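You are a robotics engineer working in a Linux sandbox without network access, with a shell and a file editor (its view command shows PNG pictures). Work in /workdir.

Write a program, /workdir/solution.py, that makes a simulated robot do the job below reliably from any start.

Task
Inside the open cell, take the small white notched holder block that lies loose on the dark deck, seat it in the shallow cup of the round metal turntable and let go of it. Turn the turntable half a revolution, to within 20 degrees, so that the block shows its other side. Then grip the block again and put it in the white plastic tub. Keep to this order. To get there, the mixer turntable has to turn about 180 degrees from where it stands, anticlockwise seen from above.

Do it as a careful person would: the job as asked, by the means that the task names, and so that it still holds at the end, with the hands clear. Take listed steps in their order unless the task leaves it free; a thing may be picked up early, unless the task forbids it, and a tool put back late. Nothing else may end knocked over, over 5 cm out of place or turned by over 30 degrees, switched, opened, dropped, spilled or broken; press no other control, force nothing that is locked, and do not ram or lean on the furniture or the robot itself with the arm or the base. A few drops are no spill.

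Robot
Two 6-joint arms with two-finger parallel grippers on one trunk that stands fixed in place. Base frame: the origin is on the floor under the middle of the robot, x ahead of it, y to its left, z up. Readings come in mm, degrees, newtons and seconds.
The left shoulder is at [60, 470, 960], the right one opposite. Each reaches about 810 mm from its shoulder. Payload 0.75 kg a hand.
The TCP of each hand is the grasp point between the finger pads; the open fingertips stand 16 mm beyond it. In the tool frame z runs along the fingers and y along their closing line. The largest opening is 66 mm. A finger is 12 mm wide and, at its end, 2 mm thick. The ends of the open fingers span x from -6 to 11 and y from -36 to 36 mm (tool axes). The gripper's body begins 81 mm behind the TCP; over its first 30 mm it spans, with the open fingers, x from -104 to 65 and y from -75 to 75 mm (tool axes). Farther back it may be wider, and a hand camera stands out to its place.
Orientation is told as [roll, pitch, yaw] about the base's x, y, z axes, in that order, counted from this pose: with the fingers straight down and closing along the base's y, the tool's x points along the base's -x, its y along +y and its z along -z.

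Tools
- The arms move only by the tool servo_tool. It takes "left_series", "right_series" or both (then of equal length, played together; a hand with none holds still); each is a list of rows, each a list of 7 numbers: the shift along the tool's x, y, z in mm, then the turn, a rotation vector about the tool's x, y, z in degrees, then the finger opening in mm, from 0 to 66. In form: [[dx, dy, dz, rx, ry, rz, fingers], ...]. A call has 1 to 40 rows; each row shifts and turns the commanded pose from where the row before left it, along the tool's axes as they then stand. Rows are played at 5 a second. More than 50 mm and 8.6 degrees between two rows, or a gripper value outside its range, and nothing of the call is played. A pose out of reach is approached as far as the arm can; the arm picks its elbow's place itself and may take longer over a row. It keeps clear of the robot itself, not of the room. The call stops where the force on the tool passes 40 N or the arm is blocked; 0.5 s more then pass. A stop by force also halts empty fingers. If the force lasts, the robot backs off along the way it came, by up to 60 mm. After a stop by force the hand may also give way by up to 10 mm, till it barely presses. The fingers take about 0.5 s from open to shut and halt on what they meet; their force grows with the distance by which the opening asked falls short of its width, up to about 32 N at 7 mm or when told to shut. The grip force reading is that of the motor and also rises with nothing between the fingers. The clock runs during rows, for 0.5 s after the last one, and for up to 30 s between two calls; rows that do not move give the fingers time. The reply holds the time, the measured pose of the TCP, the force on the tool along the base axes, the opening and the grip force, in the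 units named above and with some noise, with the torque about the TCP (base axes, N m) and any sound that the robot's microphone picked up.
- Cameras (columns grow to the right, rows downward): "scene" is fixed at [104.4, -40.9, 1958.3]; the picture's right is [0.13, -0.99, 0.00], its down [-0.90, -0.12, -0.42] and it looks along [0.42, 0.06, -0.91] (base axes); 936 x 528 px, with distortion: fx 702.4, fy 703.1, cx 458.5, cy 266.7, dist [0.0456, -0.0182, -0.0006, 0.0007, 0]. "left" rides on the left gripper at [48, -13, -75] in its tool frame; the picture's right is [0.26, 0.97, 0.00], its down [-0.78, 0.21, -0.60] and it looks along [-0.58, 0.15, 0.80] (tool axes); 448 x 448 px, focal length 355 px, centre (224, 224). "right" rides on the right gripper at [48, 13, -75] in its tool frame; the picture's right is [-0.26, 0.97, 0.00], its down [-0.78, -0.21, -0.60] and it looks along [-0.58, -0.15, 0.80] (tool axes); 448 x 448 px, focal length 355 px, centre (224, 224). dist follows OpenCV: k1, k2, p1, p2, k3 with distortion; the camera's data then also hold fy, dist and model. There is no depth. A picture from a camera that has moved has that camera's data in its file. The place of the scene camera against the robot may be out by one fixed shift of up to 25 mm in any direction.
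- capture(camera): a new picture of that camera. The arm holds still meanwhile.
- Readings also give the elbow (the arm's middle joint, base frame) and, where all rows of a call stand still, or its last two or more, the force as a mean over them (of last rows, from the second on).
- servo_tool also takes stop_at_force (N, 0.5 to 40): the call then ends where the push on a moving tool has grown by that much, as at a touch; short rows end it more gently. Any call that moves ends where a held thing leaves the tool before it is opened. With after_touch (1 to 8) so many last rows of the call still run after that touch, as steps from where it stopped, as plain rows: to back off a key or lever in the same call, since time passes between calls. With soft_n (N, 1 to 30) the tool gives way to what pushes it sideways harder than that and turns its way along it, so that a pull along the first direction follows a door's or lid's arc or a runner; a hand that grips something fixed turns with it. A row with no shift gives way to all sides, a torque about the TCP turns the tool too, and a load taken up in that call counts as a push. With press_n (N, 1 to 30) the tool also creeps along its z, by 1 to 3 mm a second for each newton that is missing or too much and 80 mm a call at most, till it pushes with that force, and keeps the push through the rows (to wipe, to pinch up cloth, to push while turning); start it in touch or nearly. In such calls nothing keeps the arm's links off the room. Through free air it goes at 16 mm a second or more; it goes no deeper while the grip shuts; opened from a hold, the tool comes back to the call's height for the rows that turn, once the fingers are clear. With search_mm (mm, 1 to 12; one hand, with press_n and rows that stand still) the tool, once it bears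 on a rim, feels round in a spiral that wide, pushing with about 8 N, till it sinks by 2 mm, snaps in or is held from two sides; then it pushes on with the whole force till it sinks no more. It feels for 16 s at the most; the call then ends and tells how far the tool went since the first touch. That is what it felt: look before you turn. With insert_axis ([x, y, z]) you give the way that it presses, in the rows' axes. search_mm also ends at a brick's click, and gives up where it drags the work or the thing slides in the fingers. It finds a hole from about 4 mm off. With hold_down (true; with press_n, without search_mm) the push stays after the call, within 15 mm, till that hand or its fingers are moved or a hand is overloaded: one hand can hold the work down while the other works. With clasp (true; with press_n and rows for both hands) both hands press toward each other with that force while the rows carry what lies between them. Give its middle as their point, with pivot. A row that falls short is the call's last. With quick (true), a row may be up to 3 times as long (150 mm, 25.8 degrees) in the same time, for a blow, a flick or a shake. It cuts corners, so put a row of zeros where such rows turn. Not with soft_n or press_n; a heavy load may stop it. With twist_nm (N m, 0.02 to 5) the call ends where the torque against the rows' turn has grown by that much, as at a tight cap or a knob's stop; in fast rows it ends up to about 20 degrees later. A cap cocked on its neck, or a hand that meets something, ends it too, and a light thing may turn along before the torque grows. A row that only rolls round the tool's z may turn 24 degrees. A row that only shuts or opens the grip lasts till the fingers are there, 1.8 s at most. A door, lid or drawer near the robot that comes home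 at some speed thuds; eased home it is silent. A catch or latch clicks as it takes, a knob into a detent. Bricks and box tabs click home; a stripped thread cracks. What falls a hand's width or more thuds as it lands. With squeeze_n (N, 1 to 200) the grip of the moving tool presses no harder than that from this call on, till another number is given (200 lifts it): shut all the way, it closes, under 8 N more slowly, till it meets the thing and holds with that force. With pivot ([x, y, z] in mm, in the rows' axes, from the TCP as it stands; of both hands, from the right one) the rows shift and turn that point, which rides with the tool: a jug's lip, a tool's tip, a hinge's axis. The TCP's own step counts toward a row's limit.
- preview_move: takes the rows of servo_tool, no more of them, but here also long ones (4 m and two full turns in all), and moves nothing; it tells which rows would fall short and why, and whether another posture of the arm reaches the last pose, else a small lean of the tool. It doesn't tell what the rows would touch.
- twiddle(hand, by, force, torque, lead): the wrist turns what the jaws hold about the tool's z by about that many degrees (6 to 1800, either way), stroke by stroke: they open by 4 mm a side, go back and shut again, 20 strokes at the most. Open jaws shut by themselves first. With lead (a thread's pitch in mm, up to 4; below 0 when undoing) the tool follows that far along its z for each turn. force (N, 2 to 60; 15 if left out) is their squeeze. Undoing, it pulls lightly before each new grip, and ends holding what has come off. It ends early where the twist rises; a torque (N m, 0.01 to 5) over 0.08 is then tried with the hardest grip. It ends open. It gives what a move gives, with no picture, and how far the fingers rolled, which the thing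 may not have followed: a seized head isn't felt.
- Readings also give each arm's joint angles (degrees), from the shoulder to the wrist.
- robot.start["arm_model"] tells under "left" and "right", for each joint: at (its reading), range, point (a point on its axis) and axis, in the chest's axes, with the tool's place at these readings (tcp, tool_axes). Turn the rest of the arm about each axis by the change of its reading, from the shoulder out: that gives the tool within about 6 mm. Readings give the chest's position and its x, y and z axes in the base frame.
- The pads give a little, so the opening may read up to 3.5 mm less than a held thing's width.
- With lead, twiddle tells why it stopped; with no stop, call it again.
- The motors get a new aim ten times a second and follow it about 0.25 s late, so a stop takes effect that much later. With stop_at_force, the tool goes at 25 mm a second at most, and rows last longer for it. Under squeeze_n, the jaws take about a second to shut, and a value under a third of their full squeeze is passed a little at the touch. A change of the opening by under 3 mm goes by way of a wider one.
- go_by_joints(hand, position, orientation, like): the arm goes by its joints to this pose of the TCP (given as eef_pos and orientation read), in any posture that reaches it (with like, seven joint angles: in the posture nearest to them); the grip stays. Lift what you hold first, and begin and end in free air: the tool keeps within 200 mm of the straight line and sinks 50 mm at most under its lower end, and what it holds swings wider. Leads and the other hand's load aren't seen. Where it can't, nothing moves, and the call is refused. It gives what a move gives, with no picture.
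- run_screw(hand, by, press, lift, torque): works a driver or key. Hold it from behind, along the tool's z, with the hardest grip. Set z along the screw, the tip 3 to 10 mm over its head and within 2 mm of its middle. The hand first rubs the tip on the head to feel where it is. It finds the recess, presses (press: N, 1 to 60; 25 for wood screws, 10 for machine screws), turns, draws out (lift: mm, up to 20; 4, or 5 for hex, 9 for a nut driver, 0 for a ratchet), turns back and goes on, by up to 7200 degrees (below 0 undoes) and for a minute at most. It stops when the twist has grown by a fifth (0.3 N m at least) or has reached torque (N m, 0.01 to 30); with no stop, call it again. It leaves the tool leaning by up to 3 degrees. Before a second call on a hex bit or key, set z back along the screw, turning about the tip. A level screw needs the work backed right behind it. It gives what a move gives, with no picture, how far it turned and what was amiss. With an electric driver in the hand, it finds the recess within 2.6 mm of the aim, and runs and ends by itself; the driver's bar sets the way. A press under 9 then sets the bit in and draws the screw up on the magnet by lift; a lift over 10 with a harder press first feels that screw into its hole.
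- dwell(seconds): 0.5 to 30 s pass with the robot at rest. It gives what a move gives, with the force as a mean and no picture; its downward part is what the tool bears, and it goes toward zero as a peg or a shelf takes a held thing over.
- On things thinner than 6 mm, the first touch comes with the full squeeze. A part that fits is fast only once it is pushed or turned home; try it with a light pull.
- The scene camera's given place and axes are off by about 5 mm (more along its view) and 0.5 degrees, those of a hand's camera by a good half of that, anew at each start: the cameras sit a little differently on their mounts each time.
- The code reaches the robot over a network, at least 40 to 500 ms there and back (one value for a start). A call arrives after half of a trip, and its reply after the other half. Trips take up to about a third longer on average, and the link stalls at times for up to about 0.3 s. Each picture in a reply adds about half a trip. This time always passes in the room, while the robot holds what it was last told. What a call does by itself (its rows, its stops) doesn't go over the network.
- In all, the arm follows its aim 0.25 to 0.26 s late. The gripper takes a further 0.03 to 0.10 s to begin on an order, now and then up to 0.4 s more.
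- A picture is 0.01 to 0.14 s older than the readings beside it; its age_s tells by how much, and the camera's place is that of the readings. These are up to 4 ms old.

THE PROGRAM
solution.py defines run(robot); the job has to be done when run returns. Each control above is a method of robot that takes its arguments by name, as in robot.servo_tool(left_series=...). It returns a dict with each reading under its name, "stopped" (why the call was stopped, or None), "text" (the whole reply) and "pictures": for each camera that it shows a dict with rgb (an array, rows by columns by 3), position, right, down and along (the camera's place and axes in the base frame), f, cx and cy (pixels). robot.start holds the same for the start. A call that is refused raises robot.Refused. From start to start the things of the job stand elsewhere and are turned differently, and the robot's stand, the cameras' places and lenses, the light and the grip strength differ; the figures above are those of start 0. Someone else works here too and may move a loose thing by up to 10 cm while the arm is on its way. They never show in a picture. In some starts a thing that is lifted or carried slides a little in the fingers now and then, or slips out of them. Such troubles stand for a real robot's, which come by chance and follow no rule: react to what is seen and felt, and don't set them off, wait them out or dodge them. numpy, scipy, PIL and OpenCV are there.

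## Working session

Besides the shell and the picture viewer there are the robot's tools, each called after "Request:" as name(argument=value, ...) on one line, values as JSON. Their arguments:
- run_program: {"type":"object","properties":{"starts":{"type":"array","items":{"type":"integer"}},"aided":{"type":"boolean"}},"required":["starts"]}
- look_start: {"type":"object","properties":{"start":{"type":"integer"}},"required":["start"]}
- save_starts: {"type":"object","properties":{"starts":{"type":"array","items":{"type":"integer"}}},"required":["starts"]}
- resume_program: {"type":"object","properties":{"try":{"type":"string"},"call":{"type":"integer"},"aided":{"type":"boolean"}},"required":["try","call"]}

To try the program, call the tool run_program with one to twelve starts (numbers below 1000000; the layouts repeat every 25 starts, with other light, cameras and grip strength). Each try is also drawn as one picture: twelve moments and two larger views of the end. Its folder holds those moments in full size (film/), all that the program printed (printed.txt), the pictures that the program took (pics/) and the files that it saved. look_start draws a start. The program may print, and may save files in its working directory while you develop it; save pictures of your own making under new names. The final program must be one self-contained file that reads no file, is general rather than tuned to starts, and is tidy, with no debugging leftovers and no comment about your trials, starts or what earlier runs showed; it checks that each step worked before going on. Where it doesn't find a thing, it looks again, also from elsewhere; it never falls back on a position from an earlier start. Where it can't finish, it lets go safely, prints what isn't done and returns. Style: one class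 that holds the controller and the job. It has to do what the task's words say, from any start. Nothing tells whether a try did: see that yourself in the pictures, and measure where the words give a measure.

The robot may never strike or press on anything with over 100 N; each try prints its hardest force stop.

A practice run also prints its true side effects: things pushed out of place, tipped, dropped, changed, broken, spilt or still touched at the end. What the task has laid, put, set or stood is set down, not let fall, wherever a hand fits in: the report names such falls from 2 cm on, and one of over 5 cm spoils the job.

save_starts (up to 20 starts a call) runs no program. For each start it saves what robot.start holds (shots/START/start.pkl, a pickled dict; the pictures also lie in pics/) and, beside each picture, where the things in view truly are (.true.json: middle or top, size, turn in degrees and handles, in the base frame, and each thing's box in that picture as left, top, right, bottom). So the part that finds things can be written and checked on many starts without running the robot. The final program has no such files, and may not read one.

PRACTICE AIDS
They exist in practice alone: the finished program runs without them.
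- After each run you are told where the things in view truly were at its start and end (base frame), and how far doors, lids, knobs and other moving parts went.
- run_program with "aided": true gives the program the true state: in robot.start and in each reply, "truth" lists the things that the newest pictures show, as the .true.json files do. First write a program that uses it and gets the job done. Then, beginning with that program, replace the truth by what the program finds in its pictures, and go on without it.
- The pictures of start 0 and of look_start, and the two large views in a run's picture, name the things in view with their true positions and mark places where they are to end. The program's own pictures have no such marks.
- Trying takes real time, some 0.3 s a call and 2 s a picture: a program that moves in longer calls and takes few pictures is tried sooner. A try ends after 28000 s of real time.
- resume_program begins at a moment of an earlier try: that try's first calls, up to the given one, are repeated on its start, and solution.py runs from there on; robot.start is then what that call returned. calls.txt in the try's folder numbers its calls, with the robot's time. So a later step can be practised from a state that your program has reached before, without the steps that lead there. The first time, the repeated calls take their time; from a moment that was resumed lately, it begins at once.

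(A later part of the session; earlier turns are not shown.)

```bash
cd /workdir && ls && wc -l src/*.py && cat src/a_head.py src/b_kin.py
```

```text
cal.py
cal1.pkl
cal1.py
cal2.pkl
cal2.py
cal3.pkl
cal3.py
cal4.py
crop.py
dev.py
dev_tail.py
ed.py
ev.py
exp1.py
exp2.py
exp3.py
exp4.py
exp_base.py
fing.py
fr.py
geo.py
its_block.pkl
its_tub.pkl
job.py
lg.py
mk.py
mont.py
off.py
pics
rect.py
rp.py
runs
shots
solution.py
src
start0
t1.py
t10.py
t11.py
t12.py
t13.py
t14.py
t15.py
t16.py
t2.py
t3.py
t4.py
t5.py
t6.py
t7.py
t8.py
t9.py
tab.py
tp.py
v
  115 src/a_head.py
   43 src/b_kin.py
   80 src/c_shape.py
  323 src/d_see.py
  249 src/e_plan.py
   88 src/f_move.py
  261 src/g_job.py
 1159 total
"""Seat the holder block on the mixer turntable, turn that by half a revolution, put the block in the tub.

Lengths are in mm and angles in degrees. Poses are 4 x 4 matrices; most functions take stacks of them.
"""
import itertools
from types import SimpleNamespace

import cv2
import numpy as np
from scipy.spatial import ConvexHull
from scipy.spatial.transform import Rotation


def frame(shift=(0, 0, 0), turn=(0, 0, 0)):
    """Pose from a shift and a rotation vector."""
    shift, turn = np.broadcast_arrays(np.asarray(shift, float), np.asarray(turn, float))
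    pose = np.tile(np.eye(4), shift.shape[:-1] + (1, 1))
    pose[..., :3, 3] = shift
    if turn.any():
        turns = Rotation.from_rotvec(np.radians(turn).reshape(-1, 3))
        pose[..., :3, :3] = turns.as_matrix().reshape(shift.shape + (3,))
    return pose


def spin(axis, angle):
    """Pose turned about one coordinate axis."""
    angle = np.radians(angle)
    i, j = (axis + 1) % 3, (axis + 2) % 3
    pose = np.tile(np.eye(4), np.shape(angle) + (1, 1))
    pose[..., i, i] = pose[..., j, j] = np.cos(angle)
    pose[..., j, i] = np.sin(angle)
    pose[..., i, j] = -pose[..., j, i]
    return pose


def inverse(pose):
    result = np.array(pose)
    result[..., :3, :3] = np.swapaxes(pose[..., :3, :3], -1, -2)
    result[..., :3, 3:] = -result[..., :3, :3] @ pose[..., :3, 3:]
    return result


def carry(pose, points):
    """Points of a frame, given in the frame that its pose is told in."""
    return np.asarray(points, float) @ np.swapaxes(pose[..., :3, :3], -1, -2) + pose[..., None, :3, 3]


def step(start, end):
    """Shift and rotation vector that lead from one pose to another, in the axes of the first."""
    pose = inverse(start) @ end
    turn = Rotation.from_matrix(pose[..., :3, :3].reshape(-1, 3, 3)).as_rotvec()
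    return np.concatenate([pose[..., :3, 3], np.degrees(turn).reshape(pose.shape[:-2] + (3,))], -1)


def norm(vectors):
    return np.linalg.norm(vectors, axis=-1)


def unit(vectors):
    return vectors / np.maximum(norm(vectors), 1e-9)[..., None]


def wrap(angle, period=360):
    return (angle + period / 2) % period - period / 2


class Job:
    """The controller (kinematics, seeing, planning, moving) and the job that it does."""

    class Setback(Exception):
        """An attempt went wrong, and another can be made."""

    class Failed(Exception):
        """A step cannot be done."""

    SIDE = {"left": -1, "right": 1}
    SHOULDER = {"left": np.array([60.0, 470, 960]), "right": np.array([60.0, -470, 960])}
    UPPER_ARM, FOREARM, HAND = (60, 0, 300), 300, 199.7
    JOINT_RANGE = np.array([[-175, -104, 2, -175, -105, -175], [175, 70, 178, 175, 126, 175]])
    PARKED = {"left": np.array([15.0, -20, 90, 0, 110, 0]), "right": np.array([55.0, -46, 110, 0, 116, 0])}
    OPEN, AJAR, PINCH = 66, 45, 20
    FORBIDDEN = 100  # a plan that costs this much breaks a hard limit
    RELAY = 13  # the cost of passing the block on to the other hand

    DECK = 900
    CUP_TILT, CUP_HEIGHT = (-1.8, -13.1, 0), 931.8  # of the cup's floor
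    RIM_OUTER, RIM_MIDDLE, RIM_INNER, RIM_DEPTH = 68.0, 65.6, 63.2, 11.2
    BLOCK = np.array([60.0, 34.7, 31.2])
    TUB = np.array([168.5, 118.5, 84.6])
    TUB_CORNER, TUB_FLANGE, TUB_TAPER, TUB_FLOOR = 30.6, 7.2, 12.1, 4.0
    FINGER = np.array([(-1.3, 0, 16.2), (8.8, 0, 16.2), (8.7, 1.7, 16.2), (-28, 7.4, -58), (21.7, 0, -41),
                       (27, 6.5, -47), (22, 0, -58), (20, 27, -41), (20, 30, -58), (-28, 28, -58)])
    FRONT, POSTS = -268, (-505, 450)  # the cell's opening, from the cup
    DOOR_SLOPE = 0.17  # the open door leads away from the left post
    HOLE, HOLE_RADIUS, RING_RADIUS = (-1.5, 218), 90, 128  # the waste hole, from the cup

    def __init__(self, robot):
        self.robot = robot
        self.random = np.random.default_rng(0)
        self.read, self.width = {}, {}
        self.take_readings(robot.start)
        self.extra_lag = {hand: np.zeros((2, 6)) for hand in self.SIDE}
        self.command, self.mount = {}, {}
        for hand, joints in self.read.items():
            self.command[hand] = self.links(hand, joints - self.lag(hand, joints, 0))[2]
            self.mount[hand] = inverse(self.links(hand, joints)[2]) @ self.camera_pose(robot.start["pictures"][hand])
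        self.opening = dict.fromkeys(self.SIDE, self.OPEN)
        self.finger_fits = dict.fromkeys(self.SIDE, 0)
        self.read_at_picture = {}
        self.seen = set()
        self.hand = "left"  # the one at work
        self.holder = None  # the one that holds the block
        self.way_out = None  # where the hand goes back to from a narrow place
        self.start_filter()

    # ---------------------------------------------------------------- kinematics

    def links(self, hand, joints):
        """Poses of upper arm, forearm and tool."""
        q, side = np.moveaxis(np.asarray(joints, float), -1, 0), self.SIDE[hand]
        upper = frame(self.SHOULDER[hand]) @ spin(2, side * q[0]) @ spin(1, q[1])
        fore = upper @ frame(self.UPPER_ARM) @ spin(1, q[2]) @ spin(2, side * q[3])
        wrist = fore @ frame((0, 0, self.FOREARM)) @ spin(1, q[4]) @ spin(2, side * q[5])
        return upper, fore, wrist @ frame((0, 0, self.HAND))

    def joints_for(self, hand, tool):
        """Elbow-up joint angles for a tool pose, and by how much the pose is out of reach."""
        side, upper = self.SIDE[hand], norm(self.UPPER_ARM)
        wrist = tool[..., :3, 3] - self.HAND * tool[..., :3, 2] - self.SHOULDER[hand]
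        span = norm(wrist)
        heading = np.degrees(np.arctan2(wrist[..., 1], wrist[..., 0]))
        bend = np.arccos(np.clip((span**2 - upper**2 - self.FOREARM**2) / (2 * upper * self.FOREARM), -1, 1))
        lean = np.arctan2(norm(wrist[..., :2]), wrist[..., 2])
        lean = lean - np.arctan2(self.FOREARM * np.sin(bend), upper + self.FOREARM * np.cos(bend))
        crank = np.arctan2(self.UPPER_ARM[0], self.UPPER_ARM[2])
        rest = inverse(spin(2, heading) @ spin(1, np.degrees(lean + bend))) @ tool
        angles = [np.radians(side * heading), lean - crank, bend + crank,
                  side * np.arctan2(rest[..., 1, 2], rest[..., 0, 2]),
                  np.arccos(np.clip(rest[..., 2, 2], -1, 1)),
                  side * np.arctan2(rest[..., 2, 1], -rest[..., 2, 0])]
        return np.degrees(np.stack(angles, -1)), np.maximum(span - upper - self.FOREARM, 0)

    @staticmethod
    def gravity_load(joints):
        """Rough share of the weight that each joint bears."""
        q = np.radians(np.moveaxis(joints, -1, 0))
        upper, fore, hand, none = np.sin(q[1] + 0.2), np.sin(q[1] + q[2]), np.sin(q[1] + q[2] + q[4]), 0 * q[0]
        return np.stack([none, 0.55 * upper + 0.35 * fore + 0.1 * hand, 0.8 * fore + 0.2 * hand, none, hand, none], -1)

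    def joint_error(self, hand, joints, state=None):
        """What the true joint angles differ by from the motors' readings."""
        error = (self.state if state is None else state)[..., self.slot[hand]]
        return error[..., :6] + error[..., 6:] * self.gravity_load(joints)

    def joints(self, hand):
        """Best estimate of the true joint angles."""
        return self.read[hand] + self.joint_error(hand, self.read[hand])
```

```bash
cd /workdir && cat src/c_shape.py src/d_see.py
```

```text
    # ---------------------------------------------------------------- shapes

    @staticmethod
    def solid(pieces, spacing):
        """Edge samples (place, direction, normals of the faces left and right) of convex pieces."""
        edges = []
        for hull in map(ConvexHull, pieces):
            normals = hull.equations[:, :3]
            for face, corner in itertools.product(range(len(normals)), range(3)):
                other = hull.neighbors[face, corner]
                if normals[face] @ normals[other] < 0.9999:
                    start, end = hull.points[np.delete(hull.simplices[face], corner)]
                    count = int(round(norm(end - start) / spacing))
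                    along = unit(np.cross(normals[face], normals[other]))
                    edges += [(start + (end - start) * (i + 0.5) / count, along, normals[face], normals[other])
                              for i in range(count)]
        return np.array(edges)

    @staticmethod
    def loop(length, width, corner, height, spacing):
        """Points and outward normals round a level rectangle with round corners."""
        points, normals = [], []
        centres = np.array([(1, 1), (-1, 1), (-1, -1), (1, -1)]) * (length / 2 - corner, width / 2 - corner)
        for k, centre in enumerate(centres):
            count = int(np.ceil(np.pi / 2 * corner / spacing))
            straight = centres[(k + 1) % 4] - centre
            places = [(centre, k + (i + 0.5) / count) for i in range(count)]
            count = int(norm(straight) / spacing)
            places += [(centre + straight * (i + 0.5) / count, k + 1) for i in range(count)]
            for origin, quarters in places:
                normals.append(spin(2, 90 * quarters)[:3, 0])
                points.append(np.append(origin, height) + corner * normals[-1])
        return np.array(points), np.array(normals)

    @staticmethod
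    def border(points, outward, behind=(0, 0, -1), face=(0, 0, 1)):
        """Edge samples round a face that looks brighter than what lies outward of it."""
        return np.stack(np.broadcast_arrays(points, np.cross(face, outward), face, behind), 1)

    def block_shape(self):
        """A plate with two trapezoid ridges; the pieces are shrunk by the radius of their round edges."""
        radius, plate = 0.85, 10.15
        length, width, height = self.BLOCK / 2 - radius
        level = plate - height - 2 * radius
        profile = [(4.25, level), (length, level), (18.75, height), (25.6, height)]
        pieces = [list(itertools.product((-length, length), (-width, width), (-height, level)))]
        pieces += [[(end * u, v, w) for u, w in profile for v in (-width, width)] for end in (-1, 1)]
        return SimpleNamespace(edges=self.solid(pieces, 2.5), radius=radius, blur=2.0,
                               hulls=[ConvexHull(piece).equations for piece in pieces])

    def cup_shape(self):
        """Both edges of the rim and the edge of the floor, about the middle of the floor."""
        size = 2 * self.RIM_OUTER
        outer, out = self.loop(size, size, self.RIM_OUTER, self.RIM_DEPTH, 5)
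        floor = out * self.RIM_INNER
        edges = [self.border(outer, out), self.border(floor + (0, 0, self.RIM_DEPTH), -out)[::2],
                 self.border(floor, out, behind=out + (0, 0, 0.3))[::2]]
        body = np.vstack([outer[::5], outer[::5] - (0, 0, 25)])
        return SimpleNamespace(edges=np.vstack(edges), radius=0, blur=2.0, hulls=[ConvexHull(body).equations])

    def tub_shape(self):
        """Both edges of the flange and the foot, about the middle of the underside."""
        length, width, height = self.TUB
        outer, out = self.loop(length, width, self.TUB_CORNER, height, 4)
        foot, wall = self.loop(length - 2 * self.TUB_TAPER, width - 2 * self.TUB_TAPER, 26, 1.7, 10)
        edges = [self.border(outer, out), self.border(outer - self.TUB_FLANGE * out, -out)[::3],
                 self.border(foot, (0, 0, -1), face=unit(wall - (0, 0, 0.2)))]
        body = np.vstack([outer[::3], foot[::3]])
        return SimpleNamespace(edges=np.vstack(edges), radius=0, blur=3.0, hulls=[ConvexHull(body).equations])

    def finger_shape(self):
        """The outline of the open fingers as the hand's camera sees it."""
        lines = [((8.3, 0, 16.2), (-0.7, 0, 16.2), 8), ((-1.6, 0.1, 15.2), (-19.8, 5.1, -35), 22),
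                 ((16.8, 19.9, -25), (8.9, 2.1, 15.2), 18)]
        edges = []
        for side, (start, end, count) in itertools.product((-1, 1), lines):
            points = (np.linspace(start, end, count) + (0, self.OPEN / 2, 0)) * (1, side, 1)
            edges += [(point, side * unit(points[0] - points[-1]), (0, 0, -1), (0, 0, 1)) for point in points]
        return SimpleNamespace(edges=np.array(edges), radius=0, blur=0.5, hulls=[])

    # ---------------------------------------------------------------- seeing

    def start_filter(self):
        """One Kalman filter holds the errors of the arms and cameras and the poses of the things."""
        arm = [1.3, 0.8, 1.0, 3.0, 2.0, 2.6, 0, 0.7, 0.7, 0, 0.7, 0]
        mount = [2.0, 2.0, 3.0, 0.4, 0.4, 0.4]
        spread = {"left": arm, "right": arm, "left camera": mount, "right camera": mount,
                  "scene camera": [14, 14, 14, 0.6, 0.6, 0.6],
                  "picture": [0] * 6, "cup": [0] * 6, "tub": [0] * 6, "block": [0] * 6}
        ends = np.cumsum([len(values) for values in spread.values()])
        self.slot = {name: slice(end - len(spread[name]), end) for name, end in zip(spread, ends)}
        self.state = np.zeros(ends[-1])
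        self.covariance = np.diag(np.concatenate(list(spread.values())) ** 2.0)
        self.anchor = {}
        self.shape = {"cup": self.cup_shape(), "tub": self.tub_shape(), "block": self.block_shape(),
                      "fingers": self.finger_shape()}

    def reset(self, name, spread):
        slot = self.slot[name]
        self.state[slot] = self.covariance[slot] = self.covariance[:, slot] = 0
        self.covariance[slot, slot] = np.diag(np.square(spread))

    def attach(self, name, parent, pose, spread):
        """Take a thing to lie at about this pose in the frame of its parent."""
        self.anchor[name] = parent, pose
        self.reset(name, spread)

    def local_pose(self, name, state=None):
        change, pose = (self.state if state is None else state)[..., self.slot[name]], self.anchor[name][1]
        turn = spin(2, change[..., 5]) @ spin(1, change[..., 4]) @ spin(0, change[..., 3])
        return frame(pose[:3, 3] + change[..., :3]) @ turn @ frame(-pose[:3, 3]) @ pose

    def pose(self, name, state=None):
        """Best estimate of the pose of a hand or a thing in the base frame."""
        if name == "base":
            return np.eye(4)
        if name in self.SIDE:
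            return self.links(name, self.read[name] + self.joint_error(name, self.read[name], state))[2]
        return self.pose(self.anchor[name][0], state) @ self.local_pose(name, state)

    @staticmethod
    def camera_pose(picture):
        pose = frame(picture["position"])
        axes = np.array([picture["right"], picture["down"], picture["along"]], float).T
        pose[:3, :3] = Rotation.from_matrix(axes).as_matrix()
        return pose

    def view_of(self, camera, picture):
        """Prepare a picture for fitting."""
        given = self.camera_pose(picture)
        grey = picture["rgb"].astype(np.float32).mean(2)
        view = SimpleNamespace(camera=camera, picture=picture, given=given, slopes={}, found=set(),
                               grey=cv2.GaussianBlur(grey, (0, 0), 0.7), free=np.ones(grey.shape, np.uint8))
        if camera in self.SIDE:
            joints = self.joints_for(camera, given @ inverse(self.mount[camera]))[0]
            drift = 0.004 * np.sqrt(norm(joints - self.read_at_picture.get(camera, joints))) * np.array([1, 2, 2, 4, 4, 4])
            index = np.arange(6) + self.slot[camera].start
            self.covariance[index, index] += drift**2
            self.read[camera] = self.read_at_picture[camera] = joints
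        self.reset("picture", [0.3, 0.3, 0.3, 0.1, 0.1, 0.1])
        return view

    def eye(self, view, state):
        """Best estimate of the camera's pose."""
        error = state[..., self.slot[view.camera + " camera"]] + state[..., self.slot["picture"]]
        place = self.pose(view.camera, state) @ self.mount[view.camera] if view.camera in self.SIDE else view.given
        return place @ frame(error[..., :3], error[..., 3:])

    @staticmethod
    def project(view, points):
        picture = view.picture
        flat = points[..., :2] / np.maximum(points[..., 2:], 1)
        k1, k2 = picture.get("dist", (0, 0))[:2]
        square = np.minimum((flat**2).sum(-1, keepdims=True), 1)
        focal = picture["f"], picture.get("fy", picture["f"])
        return flat * (1 + k1 * square + k2 * square**2) * focal + (picture["cx"], picture["cy"])

    def mask_fingers(self, view):
        to_camera = inverse(self.eye(view, self.state)) @ self.pose(view.camera)
        for side in (-1, 1):
            corners = (self.FINGER + (0, self.width[view.camera] / 2, 0)) * (1, side, 1)
            pixels = self.project(view, carry(to_camera, corners))
            cv2.fillConvexPoly(view.free, cv2.convexHull(pixels.round().astype(np.int32)), 0)
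        view.free = cv2.erode(view.free, np.ones((9, 9), np.uint8))

    def mask_arms(self, view):
        for hand in self.SIDE:
            centres, radii = self.arm_spheres(hand, self.joints(hand), self.width[hand])
            centres = carry(inverse(self.eye(view, self.state)), centres)
            for centre, radius in zip(centres, radii):
                if centre[2] > 200:
                    pixel = self.project(view, centre).round().astype(int).tolist()
                    cv2.circle(view.free, pixel, int(max(radius - 8, 8) * view.picture["f"] / centre[2]), 0, -1)

    @staticmethod
    def pierces(eye, points, hull, grow, reach):
        """Whether the rays from the eye through the points meet a convex hull within reach times their length."""
        start = hull[:, :3] @ eye + hull[:, 3] - grow
        rate = (points - eye) @ hull[:, :3].T
        meet = -start / np.where(abs(rate) < 1e-9, 1e-9, rate)
        enter = np.where(rate < -1e-9, meet, 0).max(1)
        return enter < np.minimum(np.where(rate < -1e-9, np.inf, meet).min(1), reach)

    def outline(self, view, name, state):
        """Visible edge points of a thing: own coordinates, pixels, and normals that point to the dark side."""
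        shape = self.shape[name]
        eye_pose, pose = self.eye(view, state), self.pose(self.shape_parent(view, name), state)
        to_camera, eye = inverse(eye_pose) @ pose, (inverse(pose) @ eye_pose)[:3, 3]
        facing = np.einsum("nij,nj->ni", shape.edges[:, 2:], eye - shape.edges[:, 0])
        points, along = np.swapaxes(shape.edges[(facing[:, 0] > 0) & (facing[:, 1] < 0), :2], 0, 1)
        outward = unit(np.cross(along, eye - points))
        points = points + shape.radius * outward
        keep = carry(to_camera, points)[:, 2] > 20
        for hull in shape.hulls if name == "block" else ():
            keep &= ~self.pierces(eye, points + 0.4 * outward, hull, shape.radius * 0.5, np.inf)
        for other in self.seen - {name} if name != "fingers" else ():
            if (name, other) == ("block", "cup"):
                continue
            to_other = inverse(self.pose(other, state)) @ pose
            for hull in self.shape[other].hulls:
                keep &= ~self.pierces(carry(to_other, [eye])[0], carry(to_other, points), hull, 2.5, 0.97)
        points, outward = points[keep], outward[keep]
        pixels = self.project(view, carry(to_camera, points))
        tangent = unit(self.project(view, carry(to_camera, points + 0.1 * along[keep])) - pixels)
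        return points, pixels, tangent[:, ::-1] * (-1, 1)

    @staticmethod
    def shape_parent(view, name):
        return view.camera if name == "fingers" else name

    @staticmethod
    def sample(image, pixels, outside=0.0):
        pixels = pixels.astype(np.float32)
        return cv2.remap(image, pixels[..., 0], pixels[..., 1], cv2.INTER_LINEAR, borderValue=outside)

    def contrast(self, name, fall):
        """What a fall in brightness across an outline counts. Off the dark deck the block may be the darker side."""
        return np.maximum(fall, -0.8 * fall) if name == "block" and self.anchor[name][0] != "base" else fall

    def find_edges(self, view, name, pixels, normals, reach):
        """Offsets along the normals to the nearest strong edges, NaN where there is none, and their contrast."""
        offsets = np.arange(-reach - 1, reach + 1.01, 0.5)
        line = pixels[:, None] + normals[:, None] * offsets[:, None]
        aside = 1.3 * normals[:, None, ::-1] * (-1, 1)
        profile = sum(self.sample(view.grey, line + k * aside, np.nan) for k in (-1, 0, 1)) / 3
        fall, offsets = self.contrast(name, np.nan_to_num(profile[:, :-2] - profile[:, 2:])), offsets[1:-1]
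        peak = (fall[:, 1:-1] >= fall[:, :-2]) & (fall[:, 1:-1] >= fall[:, 2:]) & (fall[:, 1:-1] > 2)
        best = np.argmax(peak * np.sqrt(abs(fall[:, 1:-1])) * np.exp(-0.7 * (offsets[1:-1] / reach) ** 2), 1)
        before, at, after = (fall[np.arange(len(best)), best + k] for k in range(3))
        found = offsets[best + 1] + 0.25 * (before - after) / np.minimum(before - 2 * at + after, -1e-6)
        return np.where(peak.any(1), found, np.nan), at

    def linearise(self, view, name, state, points):
        """Pixels of the points, and their derivatives by the state."""
        states = state + np.vstack([np.zeros(len(state)), 0.01 * np.eye(len(state))])
        to_camera = inverse(self.eye(view, states)) @ self.pose(self.shape_parent(view, name), states)
        pixels = self.project(view, carry(to_camera, points))
        return pixels[0], np.moveaxis(pixels[1:] - pixels[0], 0, -1) / 0.01

    def correct(self, state, slopes, misses, weights):
        """One step of the iterated Kalman update, taken from this state."""
        weighted = slopes.T * weights
        covariance = np.linalg.solve(np.eye(len(state)) + self.covariance @ weighted @ slopes, self.covariance)
        return self.state + covariance @ weighted @ (misses + slopes @ (state - self.state)), covariance

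    def fit(self, view, name, state, shift, blur):
        """Fit the outline of a thing to the edges of a picture, from a guess and a shift of its image."""
        points, pixels, normals = self.outline(view, name, state)
        aim = pixels + shift
        for _ in range(3):
            pixels, slopes = self.linearise(view, name, state, points)
            state = self.correct(state, slopes.reshape(-1, len(state)), (aim - pixels).ravel(), 1 / len(points))[0]
        for reach in (3 + 2 * blur, 3 + 2 * blur, 3 + blur, 3 + blur / 2, 3, 2.5, 2.5):
            points, pixels, normals = self.outline(view, name, state)
            shown = self.sample(view.free, pixels[None])[0] > 0 if len(points) else []
            if np.sum(shown) < 10:
                return None
            points, pixels, normals = points[shown], pixels[shown], normals[shown]
            misses, contrast = self.find_edges(view, name, pixels, normals, reach)
            found = np.isfinite(misses)
            misses = np.nan_to_num(misses)
            slopes = np.einsum("ni,nij->nj", normals, self.linearise(view, name, state, points)[1])
            new, left = state, misses
            for _ in range(4):
                weights = found / (1 + (4 * left / reach) ** 2) * min(1, 30 / len(points)) / 0.5**2
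                new, covariance = self.correct(state, slopes, misses, weights)
                left = misses - slopes @ (new - state)
            state = new
        good = found & (abs(left) < 1.2) & (contrast > 0.15 * np.median(contrast))
        change = state - self.state
        surprise = change @ np.linalg.solve(self.covariance + 1e-9 * np.eye(len(state)), change)
        return SimpleNamespace(
            state=state, covariance=(covariance + covariance.T) / 2, anchor=dict(self.anchor),
            share=good.mean(), shown=shown.mean(), count=good.sum(), surprise=surprise,
            merit=good.mean() * shown.mean() ** 0.15 - surprise / 300)

    def scale(self, view, name, state):
        """Pixels per mm at a thing."""
        depth = (inverse(self.eye(view, state)) @ self.pose(self.shape_parent(view, name), state))[2, 3]
        return view.picture["f"] / max(depth, 80)

    def match(self, view, name, state, radius):
        """Best shift of a thing's outline within a radius in the picture: its score, the shift and the blur used."""
        points, pixels, normals = self.outline(view, name, state)
        if len(points) < 10:
            return -1, None, None
        scale = self.scale(view, name, state)
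        blur = 2 ** np.clip(np.round(2 * np.log2(self.shape[name].blur * scale)) / 2, 0, 2.5)
        if blur not in view.slopes:
            smooth = cv2.GaussianBlur(view.grey, (0, 0), blur)
            slope = np.dstack([cv2.Sobel(smooth, cv2.CV_32F, 1, 0), cv2.Sobel(smooth, cv2.CV_32F, 0, 1)]) * blur / 8
            view.slopes[blur] = (slope * view.free[..., None] / (norm(slope)[..., None] + 8)).astype(np.float32)
        count = min(int(radius * scale / blur) + 1, 30)
        shifts = blur * (np.indices((2 * count + 1,) * 2).reshape(2, -1).T - count)
        some = slice(None, None, 1 + len(points) // 70)
        slope = self.sample(view.slopes[blur], pixels[some] + shifts[:, None])
        fall = self.contrast(name, -np.einsum("snk,nk->sn", slope, normals[some]))
        scores = (fall * abs(fall) / (norm(slope) + 1e-3)).mean(1)
        return scores.max(), shifts[scores.argmax()], blur

    def best_fit(self, view, name, changes, radius, tries=4):
        """Best sound fit from guesses that differ from the belief by these changes; None if there is none."""
        slot = self.slot[view.camera + " camera" if name == "fingers" else name]
        matches = []
        for change in changes:
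            state = self.state.copy()
            state[slot] += change
            matches.append((*self.match(view, name, state, radius), state))
        matches.sort(key=lambda match: -match[0])
        best = None
        for score, shift, blur, state in matches[:tries]:
            fit = self.fit(view, name, state, shift, blur) if score > 0.06 else None
            if fit and fit.share > 0.62 and fit.shown > 0.3 and fit.count >= 20 and fit.surprise < 30:
                best = fit if best is None or fit.merit > best.merit else best
                if fit.merit > 0.85:
                    break
        return best

    def supposing(self, name, parent, pose, spread, *search):
        """The best fit if a thing lay about at another place; the belief stays as it is."""
        kept = self.state.copy(), self.covariance.copy(), dict(self.anchor)
        self.attach(name, parent, pose, spread)
        fit = self.best_fit(*search)
        self.state, self.covariance, self.anchor = kept
        return fit

    def accept(self, view, name, fit):
        self.state, self.covariance, self.anchor = fit.state, fit.covariance, fit.anchor
        view.found.add(name)
        if name != "fingers":
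            self.seen.add(name)

    def in_sight(self, view, name):
        pixels = self.outline(view, name, self.state)[1]
        return len(pixels) > 0 and self.sample(view.free, pixels[None]).sum() >= 14

    def follow(self, view, name):
        """Look for a thing where it is believed to be, and the held block also where it may have slid to."""
        if not self.in_sight(view, name):
            return
        pixels, slopes = self.linearise(view, name, self.state, np.zeros((1, 3)))
        doubt = np.sqrt(np.trace(slopes[0] @ self.covariance @ slopes[0].T)) / self.scale(view, name, self.state)
        fits = [self.fit(view, name, self.state, 0, 1.5), self.best_fit(view, name, np.zeros((1, 6)), 2 + 2.5 * doubt)]
        fit = max((fit for fit in fits if fit and fit.share > 0.62 and fit.surprise < 30), key=lambda fit: fit.merit, default=None)
        if name == "block" and self.holder and not (fit and fit.share > 0.8):
            turns = np.outer(np.arange(-48, 49, 8), np.eye(6)[4])
            moved = self.supposing(name, self.holder, self.local_pose(name), (12, 0.5, 12, 2, 30, 2), view, name, turns, 20)
            if moved and moved.merit > (fit.merit + 0.1 if fit else 0.65):
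                fit = moved
        if fit:
            self.accept(view, name, fit)

    def examine(self, camera, picture):
        """Update the belief from a picture."""
        view = self.view_of(camera, picture)
        if camera in self.SIDE:
            if self.finger_fits[camera] < 2 and self.width[camera] > self.OPEN - 0.5:
                fit = self.best_fit(view, "fingers", np.outer((0, -5, 5), np.eye(6)[2]), 8)
                if fit and fit.share > 0.72:
                    self.accept(view, "fingers", fit)
                    self.finger_fits[camera] += 1
            self.mask_fingers(view)
        else:
            self.mask_arms(view)
        for name in ("block", "cup", "tub") if self.holder else ("cup", "block", "tub"):
            if name in self.seen:
                self.follow(view, name)
        return view

    def look(self, camera):
        return self.examine(camera, self.robot.capture(camera=camera)["pictures"][camera])

    def whereabouts(self, name, tumbled):
        """Where a thing can be: its parent, its pose in the middle of that area, and the area's half sizes."""
        if name == "cup":
            return [("base", frame((600, 100, self.CUP_HEIGHT), self.CUP_TILT), (280, 420))]
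        middle = self.pose("cup")[:3, 3] * (1, 1, 0) + (0, 0, self.DECK)
        if name == "tub":
            return [("base", frame(middle), (210, 490))]
        rests = [np.eye(4), spin(0, 90), spin(0, 180), spin(1, 90)] if tumbled else [np.eye(4)]
        grounds = [("cup", (0, 0, 0), (0, 0)), ("base", middle, (210, 490))]
        if tumbled and "tub" in self.seen:
            grounds.append(("tub", (0, 0, self.TUB_FLOOR), (35, 0)))
        return [(parent, frame(ground) @ frame((0, 0, abs(rest[2, :3]) @ self.BLOCK / 2)) @ rest, area)
                for rest in rests for parent, ground, area in grounds]

    def search(self, view, name, tumbled=False):
        """Look for a thing all over a picture."""
        yaws = [0] if name == "cup" else np.arange(0, 360 if tumbled else 180, 12)
        spread = (300, 300, 0.8, 0.3, 0.3, 0) if name == "cup" else (300, 300, 0.4, 0.3, 0.3, 300)
        best = None
        for parent, pose, area in self.whereabouts(name, tumbled):
            spots = np.array(list(itertools.product(*(np.arange(-half, half + 1, 70) for half in area), [0])))
            seen_at = carry(inverse(self.eye(view, self.state)) @ self.pose(parent), spots + pose[:3, 3])
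            off_middle = abs(self.project(view, seen_at) / view.grey.shape[::-1] - 0.5).max(1)
            changes = [(x, y, 0, 0, 0, yaw) for x, y, _ in spots[(off_middle < 0.55) & (seen_at[:, 2] > 50)] for yaw in yaws]
            fit = self.supposing(name, parent, pose, spread, view, name, changes, 40, 8)
            if fit and fit.merit > (best.merit + 0.02 if best else 0.68) and fit.shown > 0.5:
                best = fit
        if best:
            self.accept(view, name, best)
        return best is not None
```

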